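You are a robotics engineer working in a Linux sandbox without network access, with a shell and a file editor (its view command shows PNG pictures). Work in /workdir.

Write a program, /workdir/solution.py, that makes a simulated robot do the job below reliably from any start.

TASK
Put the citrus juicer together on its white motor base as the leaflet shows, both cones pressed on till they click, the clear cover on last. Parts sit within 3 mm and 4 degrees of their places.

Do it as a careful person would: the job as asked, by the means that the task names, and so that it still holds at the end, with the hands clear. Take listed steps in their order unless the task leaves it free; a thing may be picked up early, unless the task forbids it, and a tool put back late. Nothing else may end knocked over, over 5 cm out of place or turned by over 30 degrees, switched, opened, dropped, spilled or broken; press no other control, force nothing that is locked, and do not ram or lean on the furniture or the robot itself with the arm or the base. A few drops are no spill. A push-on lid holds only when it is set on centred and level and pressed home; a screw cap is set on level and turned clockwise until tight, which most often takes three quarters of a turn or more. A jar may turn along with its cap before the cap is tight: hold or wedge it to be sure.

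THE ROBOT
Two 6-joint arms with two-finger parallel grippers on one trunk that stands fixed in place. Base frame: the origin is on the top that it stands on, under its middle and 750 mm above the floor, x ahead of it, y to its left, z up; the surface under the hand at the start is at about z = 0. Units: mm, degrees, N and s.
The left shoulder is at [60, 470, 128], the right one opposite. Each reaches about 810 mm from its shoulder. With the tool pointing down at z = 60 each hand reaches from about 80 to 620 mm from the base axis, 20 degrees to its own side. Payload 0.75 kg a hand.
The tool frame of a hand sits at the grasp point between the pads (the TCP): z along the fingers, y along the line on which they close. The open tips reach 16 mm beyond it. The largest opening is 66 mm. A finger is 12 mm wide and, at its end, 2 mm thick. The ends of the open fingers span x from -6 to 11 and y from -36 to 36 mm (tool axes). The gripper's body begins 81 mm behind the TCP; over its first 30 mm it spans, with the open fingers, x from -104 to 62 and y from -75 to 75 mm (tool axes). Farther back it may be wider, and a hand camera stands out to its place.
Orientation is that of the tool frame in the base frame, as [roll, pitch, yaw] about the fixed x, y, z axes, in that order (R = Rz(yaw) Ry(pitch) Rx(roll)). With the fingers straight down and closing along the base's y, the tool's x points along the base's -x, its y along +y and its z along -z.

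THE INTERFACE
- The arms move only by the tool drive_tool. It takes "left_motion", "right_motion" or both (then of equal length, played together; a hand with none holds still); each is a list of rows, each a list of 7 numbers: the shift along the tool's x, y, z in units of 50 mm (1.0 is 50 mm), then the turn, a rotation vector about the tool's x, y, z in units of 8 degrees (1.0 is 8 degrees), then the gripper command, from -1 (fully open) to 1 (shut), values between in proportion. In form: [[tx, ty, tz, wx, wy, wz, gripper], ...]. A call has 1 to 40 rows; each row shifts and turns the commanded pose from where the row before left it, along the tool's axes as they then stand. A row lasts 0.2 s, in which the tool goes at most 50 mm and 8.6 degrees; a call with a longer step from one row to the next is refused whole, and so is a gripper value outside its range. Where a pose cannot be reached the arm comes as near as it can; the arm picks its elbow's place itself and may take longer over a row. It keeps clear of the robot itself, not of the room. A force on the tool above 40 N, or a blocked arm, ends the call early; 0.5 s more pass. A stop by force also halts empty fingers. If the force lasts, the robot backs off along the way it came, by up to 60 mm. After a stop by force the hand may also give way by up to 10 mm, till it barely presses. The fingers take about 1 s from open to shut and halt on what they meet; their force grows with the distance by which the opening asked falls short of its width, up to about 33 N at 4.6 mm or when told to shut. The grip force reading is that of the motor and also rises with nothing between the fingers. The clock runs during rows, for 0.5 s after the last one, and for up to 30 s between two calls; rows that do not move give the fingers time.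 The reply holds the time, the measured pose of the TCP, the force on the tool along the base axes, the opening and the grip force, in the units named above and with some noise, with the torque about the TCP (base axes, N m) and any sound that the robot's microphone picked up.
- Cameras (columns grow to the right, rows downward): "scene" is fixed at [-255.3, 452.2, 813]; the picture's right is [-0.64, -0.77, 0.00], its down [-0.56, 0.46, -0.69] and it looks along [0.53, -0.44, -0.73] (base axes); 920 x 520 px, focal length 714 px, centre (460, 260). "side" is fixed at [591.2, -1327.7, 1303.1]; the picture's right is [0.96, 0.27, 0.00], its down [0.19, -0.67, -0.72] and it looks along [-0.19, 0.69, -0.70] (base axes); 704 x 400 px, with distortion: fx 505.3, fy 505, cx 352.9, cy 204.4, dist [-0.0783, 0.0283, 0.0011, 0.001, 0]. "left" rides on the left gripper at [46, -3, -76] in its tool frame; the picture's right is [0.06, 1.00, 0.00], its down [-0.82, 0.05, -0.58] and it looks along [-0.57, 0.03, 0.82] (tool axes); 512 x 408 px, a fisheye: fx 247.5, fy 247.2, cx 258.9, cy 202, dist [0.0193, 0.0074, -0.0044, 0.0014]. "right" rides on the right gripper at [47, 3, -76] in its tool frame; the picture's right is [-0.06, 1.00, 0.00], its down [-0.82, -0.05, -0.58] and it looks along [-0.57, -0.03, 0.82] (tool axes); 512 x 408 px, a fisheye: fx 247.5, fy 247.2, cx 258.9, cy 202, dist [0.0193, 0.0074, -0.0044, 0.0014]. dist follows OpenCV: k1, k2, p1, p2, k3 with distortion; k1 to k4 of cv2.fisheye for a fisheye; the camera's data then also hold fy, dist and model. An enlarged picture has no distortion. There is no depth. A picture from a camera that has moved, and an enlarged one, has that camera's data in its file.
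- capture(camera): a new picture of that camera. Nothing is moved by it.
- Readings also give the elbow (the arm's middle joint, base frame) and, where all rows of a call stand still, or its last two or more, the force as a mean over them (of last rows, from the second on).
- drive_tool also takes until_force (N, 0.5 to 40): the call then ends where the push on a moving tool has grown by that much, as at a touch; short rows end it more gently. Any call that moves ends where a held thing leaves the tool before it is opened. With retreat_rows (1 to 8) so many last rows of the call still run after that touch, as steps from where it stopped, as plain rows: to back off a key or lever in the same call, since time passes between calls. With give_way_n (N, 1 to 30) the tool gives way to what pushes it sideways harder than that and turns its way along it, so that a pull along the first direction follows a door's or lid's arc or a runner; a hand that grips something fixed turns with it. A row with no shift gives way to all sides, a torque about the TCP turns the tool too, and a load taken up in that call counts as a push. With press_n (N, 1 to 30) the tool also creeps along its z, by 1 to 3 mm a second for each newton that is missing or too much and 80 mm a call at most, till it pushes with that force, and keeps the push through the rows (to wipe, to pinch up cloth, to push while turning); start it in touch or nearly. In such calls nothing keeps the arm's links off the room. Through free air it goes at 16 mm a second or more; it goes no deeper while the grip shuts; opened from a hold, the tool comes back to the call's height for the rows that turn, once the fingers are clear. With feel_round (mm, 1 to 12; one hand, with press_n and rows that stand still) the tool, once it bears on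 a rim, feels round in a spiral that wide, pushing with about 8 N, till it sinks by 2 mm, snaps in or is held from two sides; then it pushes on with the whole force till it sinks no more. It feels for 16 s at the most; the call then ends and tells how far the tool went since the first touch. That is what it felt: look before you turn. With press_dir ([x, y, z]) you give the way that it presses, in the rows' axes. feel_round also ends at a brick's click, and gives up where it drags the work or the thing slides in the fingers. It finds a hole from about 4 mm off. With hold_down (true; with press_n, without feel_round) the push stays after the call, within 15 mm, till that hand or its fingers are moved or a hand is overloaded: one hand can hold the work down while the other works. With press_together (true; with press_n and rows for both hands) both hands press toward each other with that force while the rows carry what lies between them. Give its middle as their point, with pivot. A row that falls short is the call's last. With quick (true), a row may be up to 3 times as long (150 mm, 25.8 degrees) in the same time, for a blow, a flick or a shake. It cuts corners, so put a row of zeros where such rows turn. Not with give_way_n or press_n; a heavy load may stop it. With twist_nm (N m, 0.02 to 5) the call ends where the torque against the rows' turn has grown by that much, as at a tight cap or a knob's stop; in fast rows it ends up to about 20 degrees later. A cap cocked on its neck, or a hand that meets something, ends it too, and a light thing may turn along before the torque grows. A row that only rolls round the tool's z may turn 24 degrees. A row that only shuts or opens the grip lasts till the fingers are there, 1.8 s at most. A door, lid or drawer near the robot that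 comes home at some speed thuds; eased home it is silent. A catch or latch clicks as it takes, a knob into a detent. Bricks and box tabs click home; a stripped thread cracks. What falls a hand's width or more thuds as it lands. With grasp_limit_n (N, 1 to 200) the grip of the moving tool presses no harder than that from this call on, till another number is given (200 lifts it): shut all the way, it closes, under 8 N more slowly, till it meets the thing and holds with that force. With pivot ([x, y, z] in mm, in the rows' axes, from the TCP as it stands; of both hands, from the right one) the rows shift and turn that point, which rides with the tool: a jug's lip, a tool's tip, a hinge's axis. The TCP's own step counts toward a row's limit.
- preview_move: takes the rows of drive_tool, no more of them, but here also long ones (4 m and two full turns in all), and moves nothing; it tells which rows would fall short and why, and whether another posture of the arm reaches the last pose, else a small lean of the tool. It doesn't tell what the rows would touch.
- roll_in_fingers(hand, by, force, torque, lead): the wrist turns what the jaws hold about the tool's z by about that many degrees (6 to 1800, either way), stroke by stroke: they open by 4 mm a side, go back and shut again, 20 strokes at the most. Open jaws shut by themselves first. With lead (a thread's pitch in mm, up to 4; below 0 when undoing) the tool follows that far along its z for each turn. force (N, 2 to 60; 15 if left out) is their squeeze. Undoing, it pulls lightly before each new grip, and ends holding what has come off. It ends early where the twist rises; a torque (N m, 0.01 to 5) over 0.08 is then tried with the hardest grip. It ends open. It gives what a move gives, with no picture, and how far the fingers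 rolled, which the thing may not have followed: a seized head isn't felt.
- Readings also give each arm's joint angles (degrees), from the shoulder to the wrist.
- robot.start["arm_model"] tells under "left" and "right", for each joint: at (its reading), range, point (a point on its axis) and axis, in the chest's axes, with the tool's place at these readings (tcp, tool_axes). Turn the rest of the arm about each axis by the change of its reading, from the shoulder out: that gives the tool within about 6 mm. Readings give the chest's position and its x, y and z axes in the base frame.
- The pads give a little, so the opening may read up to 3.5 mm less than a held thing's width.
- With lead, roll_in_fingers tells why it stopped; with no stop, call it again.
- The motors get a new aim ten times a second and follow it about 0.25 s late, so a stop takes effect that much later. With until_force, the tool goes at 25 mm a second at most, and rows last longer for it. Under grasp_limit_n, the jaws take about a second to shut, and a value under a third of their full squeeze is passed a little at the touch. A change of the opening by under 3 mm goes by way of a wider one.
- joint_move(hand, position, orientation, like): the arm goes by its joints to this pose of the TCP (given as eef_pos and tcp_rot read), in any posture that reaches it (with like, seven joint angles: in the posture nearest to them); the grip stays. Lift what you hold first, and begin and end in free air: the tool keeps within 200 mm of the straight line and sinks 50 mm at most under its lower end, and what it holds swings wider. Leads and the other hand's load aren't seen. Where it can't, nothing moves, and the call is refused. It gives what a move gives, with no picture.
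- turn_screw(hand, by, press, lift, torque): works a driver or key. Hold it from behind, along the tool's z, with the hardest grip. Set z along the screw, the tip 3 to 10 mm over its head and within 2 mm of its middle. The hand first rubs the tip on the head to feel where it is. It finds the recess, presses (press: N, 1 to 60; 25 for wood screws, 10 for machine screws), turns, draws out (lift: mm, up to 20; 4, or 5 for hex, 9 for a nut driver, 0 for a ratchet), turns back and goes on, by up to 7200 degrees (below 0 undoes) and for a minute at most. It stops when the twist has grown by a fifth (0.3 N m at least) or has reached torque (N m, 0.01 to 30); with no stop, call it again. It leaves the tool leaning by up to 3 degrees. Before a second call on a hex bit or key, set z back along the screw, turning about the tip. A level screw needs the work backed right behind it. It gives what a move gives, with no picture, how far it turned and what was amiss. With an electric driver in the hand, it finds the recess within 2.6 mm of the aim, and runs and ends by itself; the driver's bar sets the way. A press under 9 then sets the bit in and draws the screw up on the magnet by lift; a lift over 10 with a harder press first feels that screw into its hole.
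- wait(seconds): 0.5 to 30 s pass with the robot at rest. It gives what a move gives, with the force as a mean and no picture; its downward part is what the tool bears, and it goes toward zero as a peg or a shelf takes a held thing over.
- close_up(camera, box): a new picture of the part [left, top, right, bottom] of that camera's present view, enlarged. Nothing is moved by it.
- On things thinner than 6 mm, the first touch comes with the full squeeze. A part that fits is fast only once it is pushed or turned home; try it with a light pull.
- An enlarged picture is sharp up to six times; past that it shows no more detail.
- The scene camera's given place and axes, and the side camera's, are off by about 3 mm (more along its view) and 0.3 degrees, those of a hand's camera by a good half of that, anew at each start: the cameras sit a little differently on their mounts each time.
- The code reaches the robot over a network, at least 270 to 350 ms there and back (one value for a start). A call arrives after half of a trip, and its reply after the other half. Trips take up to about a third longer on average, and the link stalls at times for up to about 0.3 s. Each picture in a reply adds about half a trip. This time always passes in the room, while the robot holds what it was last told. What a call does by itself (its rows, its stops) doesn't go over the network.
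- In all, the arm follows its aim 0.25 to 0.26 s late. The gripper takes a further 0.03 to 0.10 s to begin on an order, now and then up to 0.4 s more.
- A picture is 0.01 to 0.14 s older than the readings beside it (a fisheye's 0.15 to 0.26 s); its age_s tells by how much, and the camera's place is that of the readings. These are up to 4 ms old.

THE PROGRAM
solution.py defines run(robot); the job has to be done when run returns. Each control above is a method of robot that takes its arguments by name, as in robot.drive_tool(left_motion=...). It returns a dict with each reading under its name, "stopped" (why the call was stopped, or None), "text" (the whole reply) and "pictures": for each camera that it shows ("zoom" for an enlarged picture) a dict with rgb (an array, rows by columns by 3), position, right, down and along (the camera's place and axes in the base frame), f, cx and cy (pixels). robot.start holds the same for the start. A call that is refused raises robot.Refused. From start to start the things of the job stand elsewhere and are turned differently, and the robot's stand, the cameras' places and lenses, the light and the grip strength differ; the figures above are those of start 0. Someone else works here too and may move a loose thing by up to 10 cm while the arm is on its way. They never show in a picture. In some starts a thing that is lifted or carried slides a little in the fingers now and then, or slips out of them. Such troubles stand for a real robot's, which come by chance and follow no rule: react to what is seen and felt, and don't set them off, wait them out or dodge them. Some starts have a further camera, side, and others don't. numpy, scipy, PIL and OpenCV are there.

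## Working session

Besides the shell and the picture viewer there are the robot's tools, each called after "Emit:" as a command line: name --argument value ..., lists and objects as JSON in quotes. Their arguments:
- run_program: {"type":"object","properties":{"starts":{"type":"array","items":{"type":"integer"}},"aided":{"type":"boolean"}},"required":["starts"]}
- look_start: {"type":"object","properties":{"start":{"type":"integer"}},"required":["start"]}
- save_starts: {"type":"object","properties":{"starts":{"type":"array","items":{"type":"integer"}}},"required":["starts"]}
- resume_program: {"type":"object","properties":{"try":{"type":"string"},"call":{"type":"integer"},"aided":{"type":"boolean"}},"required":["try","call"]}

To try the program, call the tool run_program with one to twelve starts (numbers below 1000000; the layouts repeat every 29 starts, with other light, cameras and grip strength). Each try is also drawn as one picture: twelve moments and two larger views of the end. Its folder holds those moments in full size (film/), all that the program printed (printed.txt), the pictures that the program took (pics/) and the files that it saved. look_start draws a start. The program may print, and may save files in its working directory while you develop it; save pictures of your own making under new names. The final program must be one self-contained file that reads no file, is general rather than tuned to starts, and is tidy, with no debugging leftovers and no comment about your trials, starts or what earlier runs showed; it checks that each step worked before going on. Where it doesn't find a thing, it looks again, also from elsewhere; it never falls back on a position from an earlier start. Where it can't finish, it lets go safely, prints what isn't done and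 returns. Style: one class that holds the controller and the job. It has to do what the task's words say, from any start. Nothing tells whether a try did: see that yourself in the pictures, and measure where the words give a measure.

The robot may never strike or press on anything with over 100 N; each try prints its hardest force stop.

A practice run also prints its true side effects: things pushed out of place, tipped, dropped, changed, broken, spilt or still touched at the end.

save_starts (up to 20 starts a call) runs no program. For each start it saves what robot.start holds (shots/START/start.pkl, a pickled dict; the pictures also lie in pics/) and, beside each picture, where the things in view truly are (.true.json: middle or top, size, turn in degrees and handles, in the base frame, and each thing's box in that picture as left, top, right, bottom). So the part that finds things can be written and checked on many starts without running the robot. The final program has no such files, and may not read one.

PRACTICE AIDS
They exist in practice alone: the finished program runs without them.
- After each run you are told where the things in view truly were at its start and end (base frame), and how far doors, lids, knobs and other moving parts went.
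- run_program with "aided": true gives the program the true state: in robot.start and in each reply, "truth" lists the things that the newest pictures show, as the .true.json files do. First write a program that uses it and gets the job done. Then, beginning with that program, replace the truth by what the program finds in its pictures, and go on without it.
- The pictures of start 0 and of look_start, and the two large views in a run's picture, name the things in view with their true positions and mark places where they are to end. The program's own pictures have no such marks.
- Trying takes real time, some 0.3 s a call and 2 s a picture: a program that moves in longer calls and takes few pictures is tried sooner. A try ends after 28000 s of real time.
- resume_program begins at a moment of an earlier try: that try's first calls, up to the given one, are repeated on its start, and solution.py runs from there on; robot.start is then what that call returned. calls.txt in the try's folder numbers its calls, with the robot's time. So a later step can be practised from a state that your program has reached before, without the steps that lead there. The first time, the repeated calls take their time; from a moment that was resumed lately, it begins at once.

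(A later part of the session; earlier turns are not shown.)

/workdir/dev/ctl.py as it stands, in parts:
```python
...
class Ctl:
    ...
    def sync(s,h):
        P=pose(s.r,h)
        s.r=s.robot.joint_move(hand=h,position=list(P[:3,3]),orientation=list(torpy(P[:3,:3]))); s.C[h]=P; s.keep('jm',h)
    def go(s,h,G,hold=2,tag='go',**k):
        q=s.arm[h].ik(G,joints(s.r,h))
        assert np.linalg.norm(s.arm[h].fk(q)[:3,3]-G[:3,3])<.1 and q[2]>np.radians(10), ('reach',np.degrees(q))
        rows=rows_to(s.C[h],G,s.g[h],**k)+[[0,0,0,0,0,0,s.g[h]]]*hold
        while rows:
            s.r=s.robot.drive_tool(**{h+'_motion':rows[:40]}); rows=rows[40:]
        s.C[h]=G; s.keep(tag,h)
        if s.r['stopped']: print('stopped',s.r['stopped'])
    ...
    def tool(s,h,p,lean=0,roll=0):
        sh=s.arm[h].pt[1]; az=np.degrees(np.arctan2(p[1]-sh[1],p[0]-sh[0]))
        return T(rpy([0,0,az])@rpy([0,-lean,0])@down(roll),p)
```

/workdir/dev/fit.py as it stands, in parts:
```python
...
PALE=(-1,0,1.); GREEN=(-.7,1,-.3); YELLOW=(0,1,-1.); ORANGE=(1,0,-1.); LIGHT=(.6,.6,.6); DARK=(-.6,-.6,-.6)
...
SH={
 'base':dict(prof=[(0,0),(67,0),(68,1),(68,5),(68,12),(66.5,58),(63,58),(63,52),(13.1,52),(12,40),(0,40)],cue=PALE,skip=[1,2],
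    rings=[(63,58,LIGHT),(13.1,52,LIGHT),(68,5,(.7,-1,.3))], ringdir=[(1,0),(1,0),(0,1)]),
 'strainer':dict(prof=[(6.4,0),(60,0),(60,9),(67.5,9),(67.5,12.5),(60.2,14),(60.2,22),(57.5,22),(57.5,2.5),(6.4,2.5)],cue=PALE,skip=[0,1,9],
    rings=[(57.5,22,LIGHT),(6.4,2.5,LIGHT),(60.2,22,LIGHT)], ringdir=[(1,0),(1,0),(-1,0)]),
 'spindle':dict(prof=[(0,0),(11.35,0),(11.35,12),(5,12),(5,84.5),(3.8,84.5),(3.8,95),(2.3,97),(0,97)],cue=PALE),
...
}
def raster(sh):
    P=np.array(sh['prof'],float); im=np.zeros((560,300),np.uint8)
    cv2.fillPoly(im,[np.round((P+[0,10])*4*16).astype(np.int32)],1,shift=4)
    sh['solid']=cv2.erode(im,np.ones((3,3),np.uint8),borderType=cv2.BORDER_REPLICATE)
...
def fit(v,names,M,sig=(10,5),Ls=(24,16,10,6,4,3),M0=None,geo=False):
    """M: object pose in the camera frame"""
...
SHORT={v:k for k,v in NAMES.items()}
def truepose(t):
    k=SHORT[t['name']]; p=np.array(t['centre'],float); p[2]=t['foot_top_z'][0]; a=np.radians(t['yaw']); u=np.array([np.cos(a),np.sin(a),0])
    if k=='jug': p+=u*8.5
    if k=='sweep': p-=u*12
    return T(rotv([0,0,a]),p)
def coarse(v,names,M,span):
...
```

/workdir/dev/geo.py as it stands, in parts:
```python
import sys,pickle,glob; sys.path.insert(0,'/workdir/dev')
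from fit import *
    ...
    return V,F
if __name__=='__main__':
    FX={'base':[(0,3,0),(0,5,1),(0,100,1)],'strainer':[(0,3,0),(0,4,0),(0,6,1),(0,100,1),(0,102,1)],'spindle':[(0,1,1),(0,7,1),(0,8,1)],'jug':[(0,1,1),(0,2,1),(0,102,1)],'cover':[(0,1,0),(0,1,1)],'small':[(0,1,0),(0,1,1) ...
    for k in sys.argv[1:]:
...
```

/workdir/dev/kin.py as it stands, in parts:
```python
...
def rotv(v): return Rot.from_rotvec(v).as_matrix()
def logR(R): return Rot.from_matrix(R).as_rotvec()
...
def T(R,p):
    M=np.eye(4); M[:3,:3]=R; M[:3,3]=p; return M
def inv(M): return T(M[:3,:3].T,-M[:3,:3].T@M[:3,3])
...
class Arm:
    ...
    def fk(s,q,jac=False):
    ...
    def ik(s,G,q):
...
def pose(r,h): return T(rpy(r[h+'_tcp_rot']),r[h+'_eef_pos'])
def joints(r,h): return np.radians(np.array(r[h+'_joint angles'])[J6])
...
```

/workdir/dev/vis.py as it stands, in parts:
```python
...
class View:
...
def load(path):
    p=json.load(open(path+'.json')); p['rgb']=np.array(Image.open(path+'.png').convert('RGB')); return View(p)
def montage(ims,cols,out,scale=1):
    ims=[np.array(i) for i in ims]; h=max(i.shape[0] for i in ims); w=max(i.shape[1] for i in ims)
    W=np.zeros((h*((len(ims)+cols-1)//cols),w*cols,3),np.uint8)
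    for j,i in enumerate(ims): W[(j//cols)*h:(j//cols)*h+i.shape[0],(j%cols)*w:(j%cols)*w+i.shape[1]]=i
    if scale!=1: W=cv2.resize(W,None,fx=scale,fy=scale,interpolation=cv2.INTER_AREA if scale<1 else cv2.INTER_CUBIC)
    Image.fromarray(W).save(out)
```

View /workdir/pics/a.png

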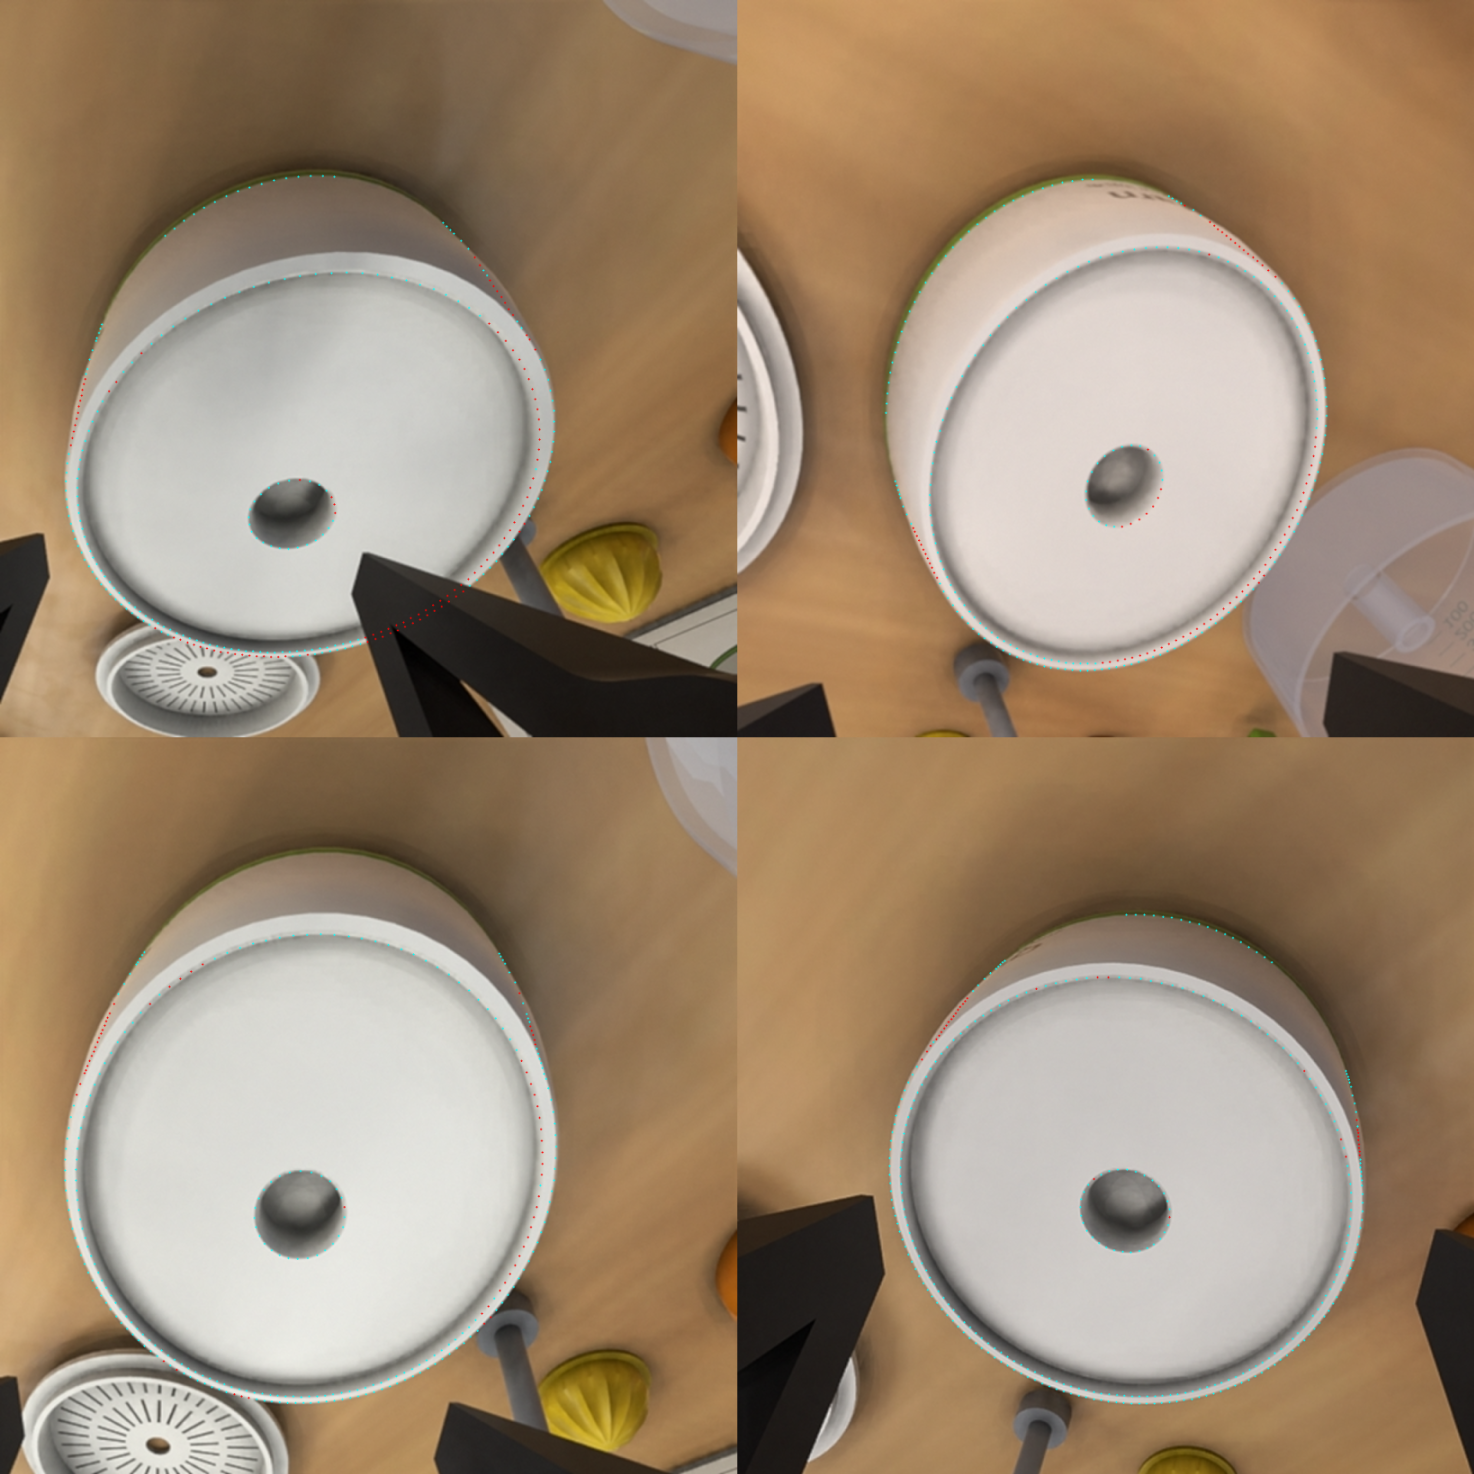

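```bash
cd /workdir; python3 - <<'EOF'
import re
s=open('dev/fit.py').read()
a=s.index("SH={"); b=s.index("def raster")
s=s[:a]+'''SH={
 'base':dict(prof=[(0,0),(67,0),(68,1),(68,8),(68.1,25),(67.5,44),(66,58),(63,58),(63,52),(13,52),(12,40),(0,40)],cue=PALE,skip=[1,2],
    rings=[(63,58,LIGHT),(13,52,LIGHT),(68,8.5,(.7,-1,.3)),(66,58,LIGHT)], ringdir=[(1,0),(1,0),(0,1),(-1,0)]),
 'strainer':dict(prof=[(6.4,0),(60,0),(60,12),(67.5,12.2),(67.5,16),(60.3,16),(60.3,22),(57.4,22),(57.4,4.2),(6.4,4.2)],cue=PALE,skip=[0,1,9],
    rings=[(57.4,22,LIGHT),(6.4,4.3,LIGHT),(60.3,22,LIGHT)], ringdir=[(1,0),(1,0),(-1,0)]),
 'spindle':dict(prof=[(0,0),(11.3,0),(11.3,12.6),(5,12.6),(5,84),(3.8,84),(3.8,95.1),(2.3,97),(0,97)],cue=PALE),
 'jug':dict(prof=[(0,0),(61.2,0),(64.8,60),(0,60)],cue=PALE,clear=True,rings=[(9.5,48,LIGHT),(6.1,48,LIGHT),(61.9,60,LIGHT)],ringdir=[(-1,0),(1,0),(1,0)]),
 'cover':dict(prof=[(0,0),(65,0),(64.3,21.6),(58.3,41.6),(48,52),(30,60.5),(11,64),(0,64)],cue=PALE),
 'knob':dict(prof=[(0,64),(10.9,64),(11.9,77.9),(10.3,80),(0,80)],cue=GREEN),
 'small':dict(prof=[(0,0),(23,0),(23,2.6),(20,2.6),(20,12.5),(16.8,21),(12.4,27.4),(8,31.2),(3,34),(0,34)],cue=YELLOW),
 'large':dict(prof=[(0,0),(29,0),(29,11),(25.3,24.6),(21.7,31.7),(15.9,39.1),(7,46),(3,48),(0,48)],cue=ORANGE),
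 'sweep':dict(prof=[(5.6,0),(11,0),(11,15),(5.6,15)],cue=GREEN,skip=[0,3],rings=[(5.6,15,LIGHT)],ringdir=[(1,0)]),
}
'''+s[b:]
open('dev/fit.py','w').write(s)
s=open('dev/geo.py').read()
s=s.replace("'base':[(0,3,0),(0,5,1),(0,100,1)]","'base':[(0,3,0),(0,6,1),(0,100,1),(0,103,1)]").replace("'jug':[(0,1,1),(0,2,1),(0,102,1)]","'jug':[(0,1,1)]")
open('dev/geo.py','w').write(s)
EOF
(python3 dev/geo.py base  > /tmp/g1.txt 2>&1 &  python3 dev/geo.py jug strainer cover > /tmp/g2.txt 2>&1; wait); cat /tmp/g1.txt /tmp/g2.txt | grep -v ' [123] frac'; python3 -c "
import sys; sys.path.insert(0,'dev')
from vis import *
montage([Image.open('pics/g_jug.png')],1,'pics/a.png',.8)"
```

```text
base 0 frac [0.79 0.86 0.93] rms 0.41
base 4 frac [0.79 0.88 0.96] rms 0.37
   base 0 (0.00,0.00) [0.   1.83];   base 1 (67.00,0.00) [1.83 1.83];   base 2 (68.00,1.00) [1.83 1.83];   base 3 (68.00,8.90) [0.   1.82];   base 4 (68.12,33.54) [0.08 1.61];   base 5 (67.89,43.18) [0.08 0.59];   base 6 (65.86,58.00) [0.06 0.  ];   base 7 (63.00,58.00) [1.83 1.83];   base 8 (63.00,52.00) [1.83 1.83];   base 9 (13.00,52.00) [1.83 1.83];   base 10 (12.00,40.00) [1.83 1.83];   base 11 (0.00,40.00) [0.   1.83];   base 100 (62.89,58.00) [0.06 0.  ];   base 101 (12.89,52.21) [0.03 0.08];   base 102 (67.99,8.75) [0.08 0.15];   base 103 (65.84,58.00) [0.06 0.  ];
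jug 0 frac [0.77 0.86 0.9 ] rms 0.24
jug 4 frac [0.77 0.86 0.89] rms 0.22
   jug 0 (0.00,0.00) [0.   1.83];   jug 1 (61.37,0.00) [0.24 0.  ];   jug 2 (64.88,59.47) [0.24 0.28];   jug 3 (0.00,60.00) [0.   1.83];   jug 100 (9.56,47.34) [0.07 0.26];   jug 101 (6.11,47.34) [0.07 0.27];   jug 102 (61.95,59.39) [0.23 0.26];
strainer 0 frac [0.92 0.97 1.  ] rms 0.21
strainer 4 frac [0.94 0.98 1.  ] rms 0.19
   strainer 0 (6.40,0.00) [1.83 1.83];   strainer 1 (60.00,0.00) [1.83 1.83];   strainer 2 (60.00,12.00) [1.83 1.83];   strainer 3 (67.50,12.20) [0.   0.17];   strainer 4 (67.50,16.07) [0.   0.09];   strainer 5 (60.30,16.00) [1.83 1.83];   strainer 6 (60.32,22.00) [0.13 0.  ];   strainer 7 (57.40,22.00) [1.83 1.83];   strainer 8 (57.40,4.20) [1.83 1.83];   strainer 9 (6.40,4.20) [1.83 1.83];   strainer 100 (57.43,22.00) [0.04 0.  ];   strainer 101 (6.35,4.43) [0.06 0.12];   strainer 102 (60.23,22.00) [0.04 0.  ];
cover 0 frac [0.68 1.   1.  ] rms 0.34
cover 4 frac [0.95 1.   1.  ] rms 0.17
   cover 0 (0.00,0.00) [0.   1.83];   cover 1 (65.00,-0.00) [0. 0.];   cover 2 (64.52,23.39) [0.09 0.41];   cover 3 (57.50,45.62) [0.13 0.36];   cover 4 (49.73,52.29) [0.84 0.7 ];   cover 5 (30.00,60.50) [1.83 1.83];   cover 6 (11.00,64.00) [1.83 1.83];   cover 7 (0.00,64.00) [0.   1.83];   knob 0 (0.00,64.00) [0.   1.83];   knob 1 (10.99,64.24) [0.11 0.29];   knob 2 (12.00,78.07) [0.08 0.37];   knob 3 (10.57,80.24) [0.47 0.49];   knob 4 (0.00,80.00) [0.   1.83];
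```

View /workdir/pics/a.png

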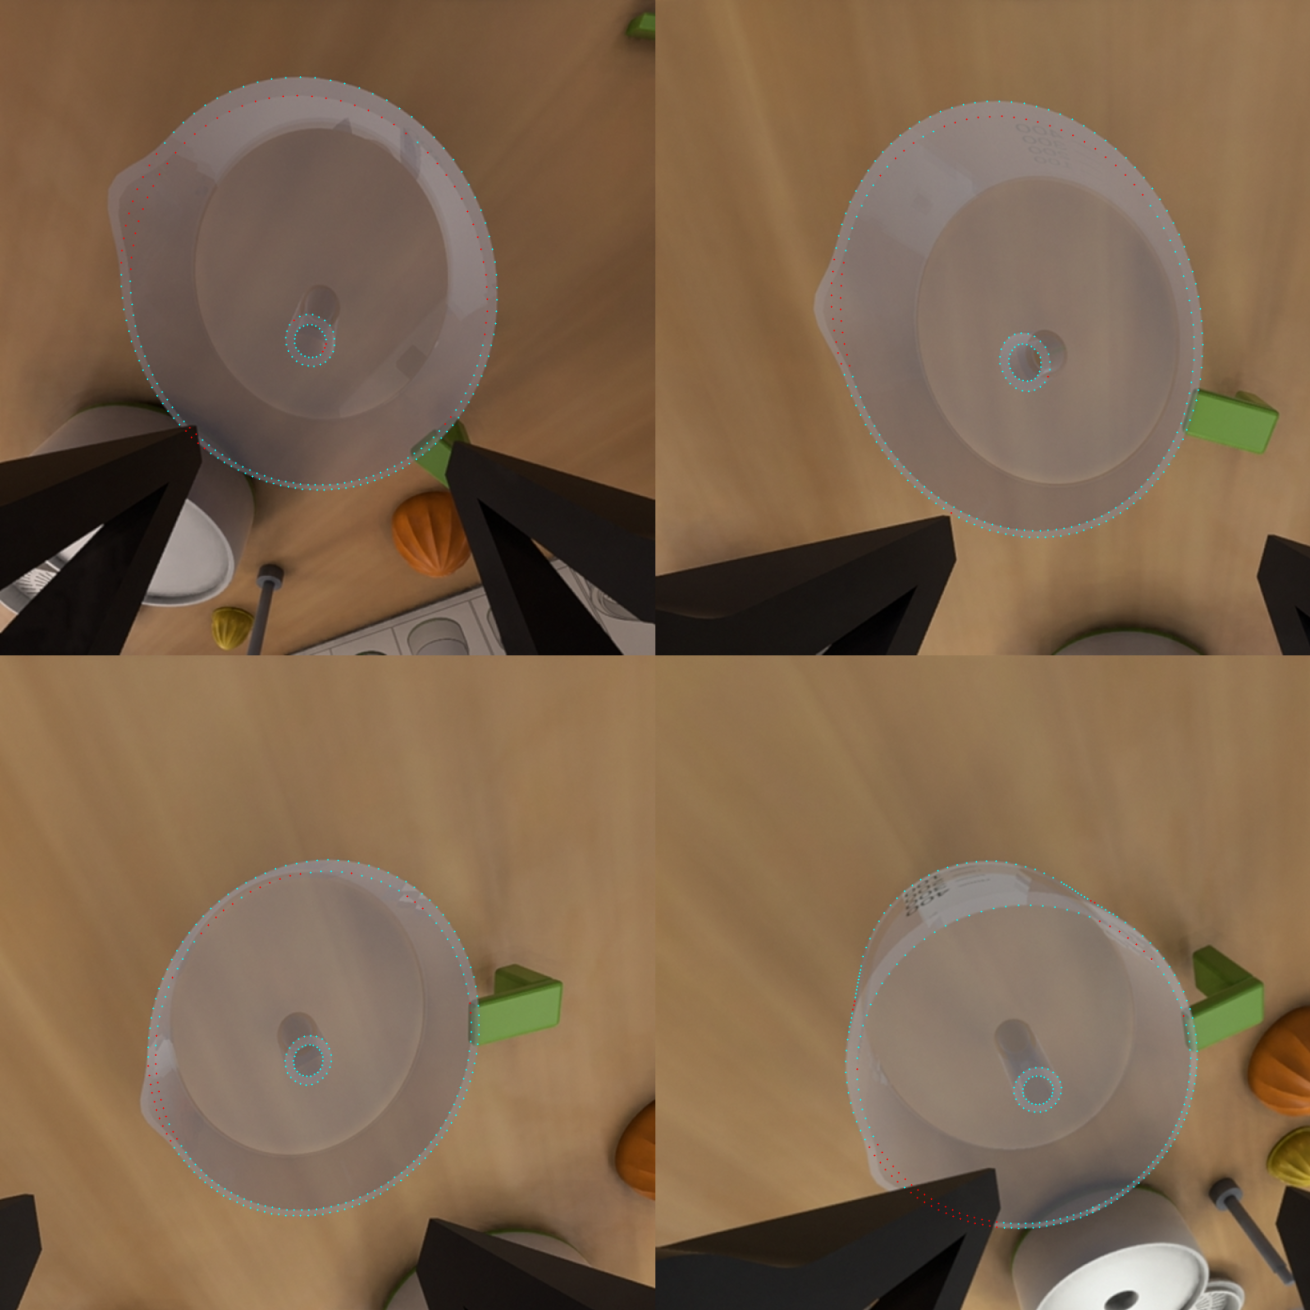

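```bash
cd /workdir; python3 - <<'EOF'
s=open('dev/fit.py').read()
s=s.replace("(68,8),(68.1,25),(67.5,44),(66,58),(63,58),(63,52),(13,52)","(68,8.8),(68.1,30),(67.9,43),(65.9,58),(62.9,58),(62.9,52),(12.9,52)").replace("[(63,58,LIGHT),(13,52,LIGHT),(68,8.5,(.7,-1,.3)),(66,58,LIGHT)]","[(62.9,58,LIGHT),(12.9,52.2,LIGHT),(68,8.8,(.7,-1,.3)),(65.9,58,LIGHT)]")
s=s.replace("(64.3,21.6),(58.3,41.6),(48,52),(30,60.5)","(64.5,23.4),(57.5,45.6),(49,52.5),(30,60.5)").replace("(10.9,64),(11.9,77.9),(10.3,80)","(11,64.2),(12,78),(10.5,80)")
s=s.replace("(61.2,0),(64.8,60)","(61.4,0),(64.9,59.6)").replace("(9.5,48,LIGHT),(6.1,48,LIGHT),(61.9,60,LIGHT)","(9.55,47.5,LIGHT),(6.1,47.5,LIGHT),(61.95,59.6,LIGHT)").replace("(0,60)],cue=PALE,clear","(0,59.6)],cue=PALE,clear")
open('dev/fit.py','w').write(s)
EOF
cat > dev/kfit0.py <<'EOF'
import sys,pickle,glob; sys.path.insert(0,'/workdir/dev')
from fit import *
for d in sorted(glob.glob('runs/008_*')):
    st,log=pickle.load(open(d+'/log.pkl','rb')); tr={SHORT[t['name']]:t for t in st['truth'] if t['name'] in SHORT}
    arms={h:Arm(st,h) for h in('left','right')}; out=[]; last={}; prev={}
    for l in log:
        if l[0]!='pic': prev[l[1]]=last.get(l[1]); last[l[1]]=l; continue
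        h=l[1]; k=l[2]; v=View(l[3]); W=truepose(tr[k]); ns=[k]+(['knob'] if k=='cover' else [])
        M0=inv(v.T)@W; M,s=coarse(v,ns,M0,32); f=fit(v,ns,M,sig=(15,5),Ls=(10,6,4,3,3),M0=M0)
        r=last[h][3]; TC=inv(pose(st,h))@View(st['pictures'][h]).T
        q=arms[h].ik(v.T@inv(TC),joints(r,h))
        out.append(dict(h=h,k=k,M=f['M'],H=f['H'],frac=f['frac'],vis=f['vis'],q=q,qp=joints(prev[h][3],h),qc=arms[h].ik(last[h][2],q),Tc=v.T,TC=TC,W=W,fish='model' in l[3]))
    st.pop('pictures'); pickle.dump((st,out),open(d+'/fits.pkl','wb'))
EOF
python3 dev/kfit0.py
cat > dev/kfit.py <<'EOF'
import sys,pickle,glob; sys.path.insert(0,'/workdir/dev')
from kin import *
from scipy.optimize import least_squares
np.set_printoptions(precision=2,suppress=True,linewidth=200)
def torque(a,q):
    M,J,P,A=a.fk(q,True); g=np.array([0,0,-9.81])
    ms=[(1,(P[1]+P[2])/2+.2*(P[2]-P[1]),.8),(2,P[2]+.35*(P[4]-P[2]),.32),(3,P[2]+.85*(P[4]-P[2]),.41),(4,P[4]+.2*(M[:3,3]-P[4]),.12),(5,M[:3,3]-110*M[:3,2]-10*M[:3,0],.67)]
    return np.array([sum(A[j]@np.cross((c-P[j])/1000,m*g) for k,c,m in ms if k>=j) for j in range(6)])
def run(d,h,use,show=False):
    st,out=pickle.load(open(d+'/fits.pkl','rb')); a=Arm(st,h)
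    O=[o for o in out if o['h']==h and o['k'] in('base','strainer','jug','cover','spindle') and o['frac']>.7 and not o['fish']]
    ks=sorted({o['k'] for o in O})
    for o in O: o['tau']=torque(a,o['q']); o['s']=np.sign(o['q']-o['qp'])
    def res(x,raw=False):
        R=[];off,comp,bl,bg,cam=x[:6],x[6:12],x[12:18],x[18:24],x[24:30]
        for o in O:
            q=o['q']+np.radians(off+comp*o['tau']+bl*o['s']+bg*np.tanh(o['tau']/.03))
            C=a.fk(q)@o['TC']@T(rotv(np.radians(cam[3:])),cam[:3]); E=C@o['M']; j=30+2*ks.index(o['k'])
            hgt=40
            p=E[:3,3]+hgt*E[:3,2]-o['W'][:3,3]-np.r_[x[j:j+2],hgt]
            R.append(np.r_[p,np.degrees(E[:2,2])])
        R=np.array(R)
        if raw: return R
        sig=np.r_[[3]*6,[2 if 'c' in use else 1e-4]*6,[1 if 'b' in use else 1e-4]*6,[1 if 'g' in use else 1e-4]*6,[2]*3,[.2]*3,[.4]*(2*len(ks))]
        return np.r_[(R/[.4,.4,.5,.2,.2]).ravel(),x/sig]
    s=least_squares(res,np.zeros(30+2*len(ks)),loss='soft_l1',max_nfev=15); R=res(s.x,True); x=s.x
    print(d[-8:],h,use,'n',len(O),'rms',np.sqrt((R**2).mean(0)),'\n    off',x[:6],'comp',x[6:12],'bl',x[12:18],'bg',x[18:24],'cam',x[24:30])
    if show:
        for o,r in zip(O,R): print('   ',o['k'],np.degrees(o['q']).round(),o['tau'],r)
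if __name__=='__main__':
  for d in sorted(glob.glob('runs/008_*')):
    for h in('left','right'):
        for use in sys.argv[1:]: run(d,h,use)
EOF
python3 dev/kfit.py - c cbg
```

```text
_start18 left - n 17 rms [0.57 0.51 0.33 0.19 0.48] 
    off [-1.53 -0.54  0.28  3.48 -0.07 -0.21] comp [-0. -0. -0.  0. -0.  0.] bl [-0.  0. -0.  0.  0.  0.] bg [-0. -0. -0.  0. -0.  0.] cam [ 0.84  0.28  1.68 -0.02 -0.18 -0.07]
_start18 left c n 17 rms [0.7  0.5  0.32 0.21 0.47] 
    off [-1.49 -0.43  0.55  3.41 -0.03 -0.12] comp [ 0.   -0.01 -0.06 -0.16 -0.67  0.08] bl [ 0.  0. -0.  0.  0.  0.] bg [ 0. -0.  0. -0. -0.  0.] cam [ 0.92  0.54  1.26 -0.09 -0.16 -0.13]
_start18 left cbg n 17 rms [2.88 0.55 0.4  0.23 0.55] 
    off [-1.3  -0.26  0.32  3.38 -0.13 -0.32] comp [-0.   -0.01 -0.04  0.02 -0.42  0.02] bl [ 0.11 -0.03 -0.04 -0.14  0.09  0.23] bg [-0.   -0.22  0.29 -0.21  0.02  0.67] cam [ 1.07  0.13  0.53 -0.07 -0.15 -0.21]
_start18 right - n 22 rms [0.31 0.25 0.41 0.18 0.33] 
    off [-1.64 -0.1   0.06  3.3   1.35 -2.07] comp [-0.  0. -0.  0. -0.  0.] bl [-0.  0. -0. -0.  0. -0.] bg [ 0.  0. -0.  0.  0.  0.] cam [-0.23  0.73 -1.46 -0.03  0.13 -0.04]
_start18 right c n 22 rms [0.61 0.57 0.5  0.24 0.35] 
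    off [-1.59 -0.58  0.43  3.21  1.43 -2.37] comp [-0.    0.04 -0.03 -0.07 -0.52  0.05] bl [ 0. -0. -0.  0. -0. -0.] bg [-0.  0.  0. -0.  0.  0.] cam [-0.55  0.75 -0.96 -0.07 -0.06  0.28]
_start18 right cbg n 22 rms [1.27 0.65 0.5  0.31 0.34] 
    off [-1.5  -0.43  0.07  3.12  1.01 -1.  ] comp [-0.    0.06  0.03  0.01 -0.11  0.01] bl [ 0.04 -0.01 -0.01 -0.05 -0.03 -0.1 ] bg [-0.   -0.41  0.07 -0.06  0.47  0.25] cam [-0.43  0.08 -0.3   0.01  0.34 -0.31]
_start21 left - n 17 rms [0.22 0.19 0.26 0.14 0.4 ] 
    off [-1.36 -0.15 -0.26  2.9   0.39  0.03] comp [ 0.  0.  0. -0. -0.  0.] bl [ 0.  0. -0. -0.  0.  0.] bg [-0.  0. -0. -0.  0.  0.] cam [ 0.48 -0.47 -1.5  -0.09  0.01  0.02]
_start21 left c n 17 rms [3.11 0.49 0.21 0.26 0.64] 
    off [-0.76 -0.82 -0.09  2.36  0.46  0.29] comp [-0.    0.05  0.03  0.03  0.35  0.  ] bl [ 0.  0. -0. -0.  0.  0.] bg [-0. -0. -0.  0.  0.  0.] cam [ 0.5  -0.07 -0.3   0.03  0.17 -0.57]
_start21 left cbg n 17 rms [0.8  0.14 0.22 0.2  0.48] 
    off [-1.15 -0.33 -0.13  2.66  0.35  0.03] comp [ 0.    0.04  0.03 -0.05  0.35  0.01] bl [ 0.01 -0.02 -0.03 -0.06  0.   -0.03] bg [ 0.   -0.26 -0.11  0.07  0.1   0.14] cam [ 0.94 -0.46 -0.41 -0.06 -0.03 -0.13]
_start21 right - n 22 rms [0.16 0.16 0.56 0.26 0.24] 
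    off [ 1.3   0.3  -0.23 -2.68 -0.35 -1.23] comp [ 0.  0.  0. -0. -0. -0.] bl [-0. -0. -0. -0.  0.  0.] bg [ 0.  0. -0.  0. -0. -0.] cam [ 0.72  1.15 -1.45 -0.07 -0.19 -0.13]
_start21 right c n 22 rms [0.15 0.17 0.52 0.26 0.23] 
    off [ 1.3   0.18 -0.45 -2.7  -0.32 -1.11] comp [ 0.    0.01  0.07  0.13 -0.22 -0.04] bl [-0. -0.  0. -0. -0. -0.] bg [-0.  0. -0. -0. -0. -0.] cam [ 0.64  1.17 -1.3  -0.05 -0.12 -0.18]
_start21 right cbg n 22 rms [0.22 0.2  0.51 0.26 0.24] 
    off [ 1.3   0.05 -0.23 -2.69 -0.28 -1.06] comp [-0.    0.02  0.05  0.02  0.24 -0.01] bl [ 0.    0.    0.02 -0.    0.03  0.03] bg [-0.    0.04 -0.17  0.01 -0.03 -0.28] cam [ 0.49  1.06 -0.84 -0.03 -0.05 -0.26]
8_start5 left - n 17 rms [0.19 0.22 0.4  0.22 0.33] 
    off [ 0.22  0.49 -0.2  -1.68  0.11 -2.8 ] comp [-0. -0.  0. -0.  0.  0.] bl [-0. -0.  0. -0. -0.  0.] bg [ 0.  0.  0. -0.  0.  0.] cam [-1.   -1.01 -3.35  0.03 -0.    0.03]
8_start5 left c n 17 rms [0.2  0.24 0.36 0.26 0.28] 
    off [ 0.16  0.54 -0.89 -1.75  0.28 -2.56] comp [-0.   -0.01  0.11  0.52  0.6   0.03] bl [-0. -0. -0. -0.  0.  0.] bg [-0.  0. -0.  0.  0.  0.] cam [-0.62 -1.82 -2.04 -0.01 -0.13  0.09]
8_start5 left cbg n 17 rms [1.13 0.23 0.4  0.35 0.32] 
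    off [ 0.42  0.19 -0.46 -2.06  0.34 -1.66] comp [-0.    0.01  0.12  0.09  0.74  0.01] bl [ 0.01 -0.03 -0.02 -0.08 -0.01  0.17] bg [-0.    0.18 -0.41  0.14 -0.03  0.13] cam [-0.04 -1.36 -1.34 -0.02 -0.33  0.2 ]
8_start5 right - n 22 rms [0.26 0.29 0.42 0.19 0.3 ] 
    off [ 0.04  0.06 -0.63  0.11  1.01 -4.19] comp [ 0.  0. -0. -0. -0.  0.] bl [ 0.  0. -0. -0.  0.  0.] bg [ 0.  0. -0. -0.  0.  0.] cam [-1.4   0.5  -0.85  0.02  0.06  0.04]
8_start5 right c n 22 rms [0.26 0.28 0.39 0.2  0.3 ] 
    off [ 0.04 -0.   -0.05  0.11  0.96 -4.11] comp [-0.    0.   -0.14 -0.51  0.07  0.14] bl [ 0.  0. -0. -0.  0.  0.] bg [-0. -0. -0. -0.  0.  0.] cam [-1.51  0.5  -0.81  0.07  0.11 -0.05]
8_start5 right cbg n 22 rms [0.25 0.27 0.36 0.19 0.3 ] 
    off [ 0.03  0.05  0.1   0.13  0.93 -4.09] comp [-0.   -0.   -0.18 -0.73  0.05  0.04] bl [ 0.02 -0.01 -0.03 -0.01 -0.02  0.04] bg [-0.    0.01  0.01  0.02  0.04  0.3 ] cam [-1.56  0.47 -0.99  0.04  0.14 -0.09]
```

```bash
cd /workdir; python3 - <<'EOF'
s=open('dev/kfit.py').read()
s=s.replace("s=least_squares(res,np.zeros(30+2*len(ks)),loss='soft_l1',max_nfev=15); R=res(s.x,True); x=s.x","""x=np.zeros(30+2*len(ks))
    for it in range(3):
        r=res(x); J=np.array([(res(x+1e-3*e)-r)/1e-3 for e in np.eye(len(x))]).T; x=x-np.linalg.lstsq(J,r,rcond=None)[0]
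    R=res(x,True)""")
s=s.replace("for use in sys.argv[1:]: run(d,h,use)","for use in sys.argv[1:]: run(d,h,use,show=(use=='-' and '18' in d[-3:]))")
open('dev/kfit.py','w').write(s)
EOF
python3 dev/kfit.py - cbg | cut -c1-230
cat > dev/fr.py <<'EOF'
import sys,pickle,glob; sys.path.insert(0,'/workdir/dev')
from kfit import *
for d in sorted(glob.glob('runs/008_*')):
    st,out=pickle.load(open(d+'/fits.pkl','rb'))
    for h in('left','right'):
        a=Arm(st,h); O=[o for o in out if o['h']==h and not o['fish']]
        E=np.degrees([o['qc']-o['q'] for o in O]); D=np.degrees([o['q']-o['qp'] for o in O]); G=np.array([torque(a,o['q']) for o in O])
        s=''
        for j in range(6):
            k=np.abs(D[:,j])>3; A=np.c_[np.ones(len(O)),np.sign(D[:,j]),G[:,j]][k]
            x=np.linalg.solve(A.T@A+np.diag([.3,0,1e-3 if j in(1,2) else 1]),A.T@E[k,j]); s+=f' | j{j} {x} {np.std(A@x-E[k,j]):.2f}'
        print(d[-3:],h[0],s)
print(G.mean(0),G.std(0))
EOF
python3 dev/fr.py
```

```text
_start18 left - n 17 rms [0.53 0.42 0.34 0.22 0.43] 
    off [-1.57 -0.68  0.17  3.47  0.11 -0.24] comp [-0.  0.  0. -0.  0.  0.] bl [ 0.  0. -0.  0.  0.  0.] bg [-0. -0.  0. -0. -0.  0.] cam [ 1.04 -0.6   3.13 -0.1  -0.19 -0.14]
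    base [67. -1. 96.  1. 62. 61.] [0.   5.09 3.94 0.05 0.27 0.02] [ 0.58 -0.59  0.31 -0.19 -0.29]
    base [70.  4. 84.  0. 74. -4.] [ 0.    5.58  3.93 -0.    0.25 -0.  ] [ 0.16 -0.58 -0.43  0.07 -0.29]
    base [ 72.  30.  50.   0. 101.  -8.] [ 0.    7.75  3.68 -0.01  0.06  0.  ] [ 0.06 -0.18  0.5   0.17 -1.02]
    base [ 71.  29.  58.  -0.  88. -22.] [ 0.    7.85  3.78 -0.02  0.11 -0.  ] [0.1  0.52 0.04 0.02 0.86]
    base [ 63.  32.  53.   0.  93. -50.] [ 0.    8.    3.73 -0.05  0.06 -0.  ] [ 0.57 -0.58  0.63 -0.5  -0.51]
    base [ 76.   7.  86.   0.  77. -23.] [ 0.    5.81  3.86 -0.03  0.18 -0.  ] [ 0.36  0.29 -0.56  0.08 -0.32]
    base [76.  7. 84.  0. 71. 63.] [0.   5.88 3.9  0.06 0.22 0.02] [ 0.24  0.07 -0.24 -0.03 -0.2 ]
    base [ 63.   2. 104.  -0.  53.  -1.] [ 0.    5.25  3.84 -0.    0.3  -0.  ] [ 0.63 -0.11  0.33 -0.13 -0.02]
    base [ 72.  20.  74.   0.  76. -32.] [ 0.    7.03  3.83 -0.04  0.16 -0.01] [ 0.48  0.09  0.17 -0.1  -0.68]
    jug [ 55. -28. 132.  -0.  53.  53.] [0.   2.03 3.87 0.05 0.29 0.02] [-0.32  0.15 -0.19 -0.39  0.15]
    jug [ 48. -17. 118.  -0.  61. -33.] [ 0.    3.22  3.87 -0.03  0.25 -0.01] [-0.7  -0.92  0.4  -0.17  0.23]
    jug [ 49.   5.  91.  -0.  87. -26.] [ 0.    5.47  3.68 -0.03  0.03  0.  ] [-0.92 -0.61  0.13 -0.08  0.11]
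    jug [ 58. -13. 115.   0.  62.  59.] [0.   3.6  3.82 0.05 0.21 0.02] [-1.02  0.12 -0.32 -0.29  0.05]
    jug [ 55. -25. 134.  -0.  46.  59.] [0.   2.28 3.78 0.05 0.3  0.02] [-0.51  0.16 -0.36 -0.37  0.17]
    jug [49.  4. 93.  0. 88. 22.] [ 0.    5.33  3.65  0.02 -0.   -0.  ] [-0.61 -0.46  0.15 -0.27  0.16]
    base [ 72.  14.  87.   0.  61. -26.] [ 0.    6.54  3.87 -0.03  0.26 -0.01] [ 0.3   0.3  -0.05  0.05 -0.31]
    base [70.  7. 90. -0. 67. 66.] [0.   5.8  3.86 0.06 0.2  0.02] [ 0.15 -0.08 -0.05 -0.09 -0.36]
_start18 left cbg n 17 rms [0.54 0.38 0.3  0.21 0.43] 
    off [-1.52 -0.51  0.86  3.41  0.04 -0.22] comp [ 0.   -0.01 -0.23 -0.52  0.34  0.14] bl [-0.   -0.03 -0.05 -0.   -0.01  0.07] bg [ 0.   -0.06  0.1  -0.08  0.02  0.81] cam [ 1.37 -1.09  2.68 -0.09 -0.22 -0.17]
_start18 right - n 22 rms [0.38 0.29 0.41 0.18 0.32] 
    off [-1.68 -0.11  0.12  3.34  1.27 -2.17] comp [-0.  0. -0. -0. -0.  0.] bl [-0.  0. -0. -0.  0. -0.] bg [ 0. -0.  0. -0.  0.  0.] cam [ 0.05  0.9  -1.74 -0.03  0.04  0.01]
    base [65. 25. 65. -0. 80. -5.] [ 0.    7.52  3.86 -0.    0.18 -0.  ] [-0.02  0.21  0.07 -0.17  0.  ]
    base [ 68.   6.  93.  -0.  64. -63.] [ 0.    5.68  3.85 -0.06  0.21 -0.02] [ 0.35 -0.06 -0.12  0.13  0.05]
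    base [72.  6. 94.  0. 56. 23.] [0.   5.77 3.96 0.02 0.33 0.01] [-0.18 -0.02 -0.16  0.01 -0.15]
    base [ 66.  27.  70.   0.  76. -54.] [ 0.    7.65  3.77 -0.05  0.12 -0.01] [ 0.2   0.14  0.38 -0.08 -0.07]
    base [67. 18. 71.  0. 79. -2.] [ 0.    6.92  3.88 -0.    0.2  -0.  ] [-0.16 -0.09 -0.1  -0.04  0.01]
    base [ 67.  12.  78.  -0.  82. -27.] [ 0.    6.32  3.82 -0.03  0.14 -0.  ] [ 0.27  0.26  0.1   0.03 -0.02]
    base [ 71.   4. 106.  -0.  52. -37.] [ 0.    5.38  3.69 -0.04  0.24 -0.01] [-0.35  0.17  0.32  0.15 -0.02]
    base [ 75.  18.  71.   0.  85. -55.] [ 0.    6.86  3.78 -0.05  0.1  -0.01] [ 0.46  0.29  0.6   0.45 -0.07]
    base [ 69.  18.  82.  -0.  62. -63.] [ 0.    6.9   3.85 -0.05  0.22 -0.02] [ 0.13 -0.33  0.15  0.24  0.08]
    strainer [ 69. -26. 127.   0.  62. -17.] [ 0.    2.27  3.86 -0.02  0.25 -0.01] [-0.26  0.1   0.24  0.08 -0.06]
    strainer [ 49. -22. 111.  -0.  87.  49.] [0.   2.63 3.76 0.05 0.08 0.  ] [ 0.03  0.22  0.01 -0.21  0.19]
    strainer [ 58. -17. 111.  -0.  85.  24.] [0.   3.12 3.75 0.03 0.08 0.  ] [ 0.14  0.64  0.3  -0.09  0.01]
    strainer [ 59. -35. 140.   0.  53.  65.] [0.   1.33 3.83 0.05 0.27 0.02] [-0.51  0.01 -0.15 -0.2   0.18]
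    strainer [ 60. -24. 119.   0.  82. -55.] [ 0.    2.32  3.74 -0.06  0.07 -0.  ] [-0.07  0.5   0.17  0.07  0.06]
    cover [ 30. -47. 129.  -0.  87. -22.] [ 0.    0.2   3.83 -0.02  0.18 -0.  ] [-0.5  -0.31 -0.7  -0.06  0.35]
    cover [ 30. -45. 126.   0.  89. -17.] [ 0.    0.36  3.81 -0.02  0.17 -0.  ] [-0.32 -0.19 -0.65 -0.08  0.27]
    cover [ 19. -16. 119.   0.  81. -55.] [ 0.    3.08  3.58 -0.06 -0.01  0.  ] [-0.73  0.24 -0.14  0.08  0.28]
    cover [ 19. -32. 125.   0.  82.  65.] [0.   1.54 3.75 0.06 0.08 0.  ] [-0.82  0.28 -0.48 -0.11  0.58]
    spindle [58. 17. 90.  1. 52. 67.] [0.   6.73 3.77 0.05 0.25 0.02] [ 0.58  0.07 -1.11  0.1   0.26]
    spindle [ 57.  17.  88.   1.  64. -65.] [ 0.    6.67  3.7  -0.06  0.15 -0.01] [0.21 0.36 0.35 0.31 1.18]
    base [ 67.  38.  51.   0.  92. -69.] [ 0.    8.42  3.69 -0.06  0.01  0.  ] [ 0.31  0.29  0.42 -0.35 -0.37]
    base [ 66.  21.  61.   0. 101.  22.] [ 0.    6.99  3.68  0.02  0.03 -0.  ] [ 0.35  0.57  0.34 -0.01  0.04]
_start18 right cbg n 22 rms [0.37 0.25 0.4  0.18 0.31] 
    off [-1.67 -0.31  0.24  3.33  0.94 -2.08] comp [-0.    0.03  0.03 -0.84 -1.    0.1 ] bl [ 0.01 -0.02 -0.02 -0.01 -0.02 -0.09] bg [ 0.   -0.03  0.03 -0.05  0.21  0.55] cam [ 0.04  1.36 -2.5   0.1   0.05  0.02]
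_start21 left - n 17 rms [0.48 0.25 0.33 0.18 0.38] 
    off [-1.26 -0.18 -0.21  2.8   0.34 -0.01] comp [ 0.  0.  0. -0.  0.  0.] bl [ 0.  0. -0. -0.  0.  0.] bg [ 0. -0. -0. -0.  0.  0.] cam [ 0.96 -0.58 -1.55 -0.11 -0.05 -0.05]
_start21 left cbg n 17 rms [0.46 0.19 0.31 0.2  0.39] 
    off [-1.25 -0.42 -0.7   2.77  0.27  0.03] comp [-0.    0.02  0.13 -1.31  0.36  0.05] bl [ 0.   -0.02 -0.05 -0.03 -0.03 -0.02] bg [ 0.   -0.05 -0.08  0.1   0.22  0.35] cam [ 1.04 -1.29 -0.28 -0.13 -0.06 -0.05]
_start21 right - n 22 rms [0.32 0.25 0.55 0.25 0.25] 
    off [ 1.25  0.35 -0.19 -2.63 -0.41 -1.29] comp [-0.  0.  0.  0. -0. -0.] bl [ 0.  0. -0. -0.  0.  0.] bg [ 0.  0. -0.  0. -0. -0.] cam [ 0.64  1.47 -1.9  -0.08 -0.19 -0.15]
_start21 right cbg n 22 rms [0.31 0.28 0.52 0.24 0.21] 
    off [ 1.24  0.28 -0.75 -2.63 -0.55 -1.31] comp [ 0.    0.01  0.23 -0.13 -0.58 -0.06] bl [ 0.    0.01  0.04 -0.01  0.06  0.16] bg [-0.    0.03 -0.08  0.   -0.03 -0.39] cam [ 0.63  2.21 -2.68 -0.04 -0.19 -0.15]
8_start5 left - n 17 rms [0.47 0.27 0.45 0.24 0.31] 
    off [ 0.18  0.55 -0.31 -1.78  0.1  -2.73] comp [ 0. -0.  0. -0.  0.  0.] bl [-0. -0.  0. -0. -0.  0.] bg [ 0.  0. -0. -0.  0.  0.] cam [-0.7  -1.13 -3.24  0.06 -0.05 -0.02]
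8_start5 left cbg n 17 rms [0.43 0.28 0.27 0.28 0.25] 
    off [ 0.21  0.76 -1.74 -1.82  0.37 -2.67] comp [-0.   -0.02  0.33  1.21  0.26  0.05] bl [-0.   -0.02 -0.03 -0.02 -0.01  0.18] bg [-0.    0.08 -0.19 -0.03  0.03  0.14] cam [-0.71 -1.89 -2.58 -0.08 -0.06 -0.02]
8_start5 right - n 22 rms [0.25 0.29 0.41 0.2  0.28] 
    off [ 0.02  0.04 -0.62  0.13  0.99 -4.21] comp [ 0.  0. -0. -0. -0.  0.] bl [ 0.  0. -0. -0.  0.  0.] bg [-0.  0. -0. -0.  0.  0.] cam [-1.39  0.37 -0.78  0.01  0.05  0.03]
8_start5 right cbg n 22 rms [0.25 0.27 0.35 0.2  0.28] 
    off [ 0.01 -0.01  0.12  0.15  0.91 -4.26] comp [ 0.    0.   -0.19 -0.88  0.12  0.04] bl [ 0.02 -0.01 -0.03 -0.01 -0.03  0.06] bg [ 0.   -0.    0.01  0.02  0.04  0.28] cam [-1.43  0.24 -0.77  0.05  0.04  0.02]Traceback (most recent call last):
  File "/workdir/dev/fr.py", line 11, in <module>
    x=np.linalg.solve(A.T@A+np.diag([.3,0,1e-3 if j in(1,2) else 1]),A.T@E[k,j]); s+=f' | j{j} {x} {np.std(A@x-E[k,j]):.2f}'
    r = gufunc(a, b, signature=signature)
    raise LinAlgError("Singular matrix")
numpy.linalg.LinAlgError: Singular matrix
```

```bash
cd /workdir; sed -i 's/np.diag(\[.3,0,1e-3/np.diag([.3,1e-3,1e-3/' dev/fr.py; python3 dev/fr.py
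```

```text
t18 l  | j0 [0.03 0.08 0.  ] 0.19 | j1 [-0.12  0.85 -0.16] 0.22 | j2 [ 0.05  0.39 -0.1 ] 0.28 | j3 [0. 0. 0.] nan | j4 [-0.15  0.13 -0.16] 0.24 | j5 [ 0.01  0.17 -0.01] 0.32
t18 r  | j0 [0.15 0.11 0.  ] 0.15 | j1 [-0.16  0.88 -0.16] 0.24 | j2 [-0.2   0.41 -0.05] 0.25 | j3 [0. 0. 0.] nan | j4 [ 0.08  0.16 -0.11] 0.21 | j5 [0.41 0.23 0.  ] 0.25
t21 l  | j0 [-0.05  0.08  0.  ] 0.16 | j1 [-0.09  1.02 -0.17] 0.27 | j2 [ 0.07  0.47 -0.11] 0.30 | j3 [0. 0. 0.] nan | j4 [-0.02  0.18 -0.02] 0.24 | j5 [-0.18  0.19  0.  ] 0.22
t21 r  | j0 [0.18 0.19 0.  ] 0.19 | j1 [-0.44  0.8  -0.07] 0.30 | j2 [-0.03  0.48 -0.1 ] 0.23 | j3 [0. 0. 0.] nan | j4 [-0.21  0.23 -0.  ] 0.19 | j5 [ 0.38  0.27 -0.02] 0.35
rt5 l  | j0 [0.1  0.04 0.  ] 0.19 | j1 [-0.12  1.06 -0.16] 0.32 | j2 [ 0.14  0.5  -0.13] 0.43 | j3 [0. 0. 0.] nan | j4 [-0.2   0.25 -0.07] 0.33 | j5 [ 0.13  0.34 -0.01] 0.16
rt5 r  | j0 [-0.04  0.19  0.  ] 0.18 | j1 [ 0.12  0.81 -0.23] 0.28 | j2 [-0.02  0.22 -0.12] 0.31 | j3 [0. 0. 0.] nan | j4 [ 0.11  0.15 -0.19] 0.21 | j5 [-0.14  0.27 -0.01] 0.31
[0.   4.43 3.79 0.   0.17 0.  ] [0.   2.38 0.1  0.04 0.11 0.01]
numpy/_core/_methods.py:222: RuntimeWarning: Degrees of freedom <= 0 for slice
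  ret = _var(a, axis=axis, dtype=dtype, out=out, ddof=ddof,
numpy/_core/_methods.py:180: RuntimeWarning: invalid value encountered in divide
  arrmean = um.true_divide(arrmean, div, out=arrmean,
numpy/_core/_methods.py:214: RuntimeWarning: invalid value encountered in scalar divide
  ret = ret.dtype.type(ret / rcount)
```

```bash
cd /workdir; cat > solution.py <<'EOF'
import sys, pickle; sys.path.insert(0,'/workdir/dev')
from ctl import *
np.set_printoptions(precision=2,suppress=True,linewidth=200)
def run(robot):
    c=Ctl(robot); h='right'; a=c.arm[h]
    c.sync(h)
    c.go(h,c.tool(h,[250,-60,200],15))
    q0=a.ik(c.C[h],joints(c.r,h)); sc=np.radians([.5,1.6,1,.6,.6,.6])
    def rd(): 
        q=joints(c.r,h); M,J,_,_=a.fk(q,True); P=pose(c.r,h); e=np.r_[P[:3,3]-M[:3,3],logR(P[:3,:3]@M[:3,:3].T)]
        W=np.r_[[1/.08]*3,[1/np.radians(.05)]*3]; A=np.vstack([J*W[:,None],np.eye(6)/np.radians(.04)]); return q+np.linalg.lstsq(A,np.r_[e*W,np.zeros(6)],rcond=None)[0]
    for s in [0,.3,.6,.9,1.2,1.4,1.5,1.6,1.7,1.8,1.8,1.8,1.5,1.2,.9,.7,.6,.5,.4,.3,.2,0,-1,-1,-1,1,1,1,2,2,4,4,-4,-4]:
        c.go(h,a.fk(q0+s*sc),n=1,hold=0)
        print(s,'cmd',np.degrees(s*sc),'q',np.degrees(rd()-q0),'c-q',np.degrees(s*sc+q0-rd()),c.r[h+'_contact_force'],c.r['clock'])
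EOF
```

```text
(no output)
```

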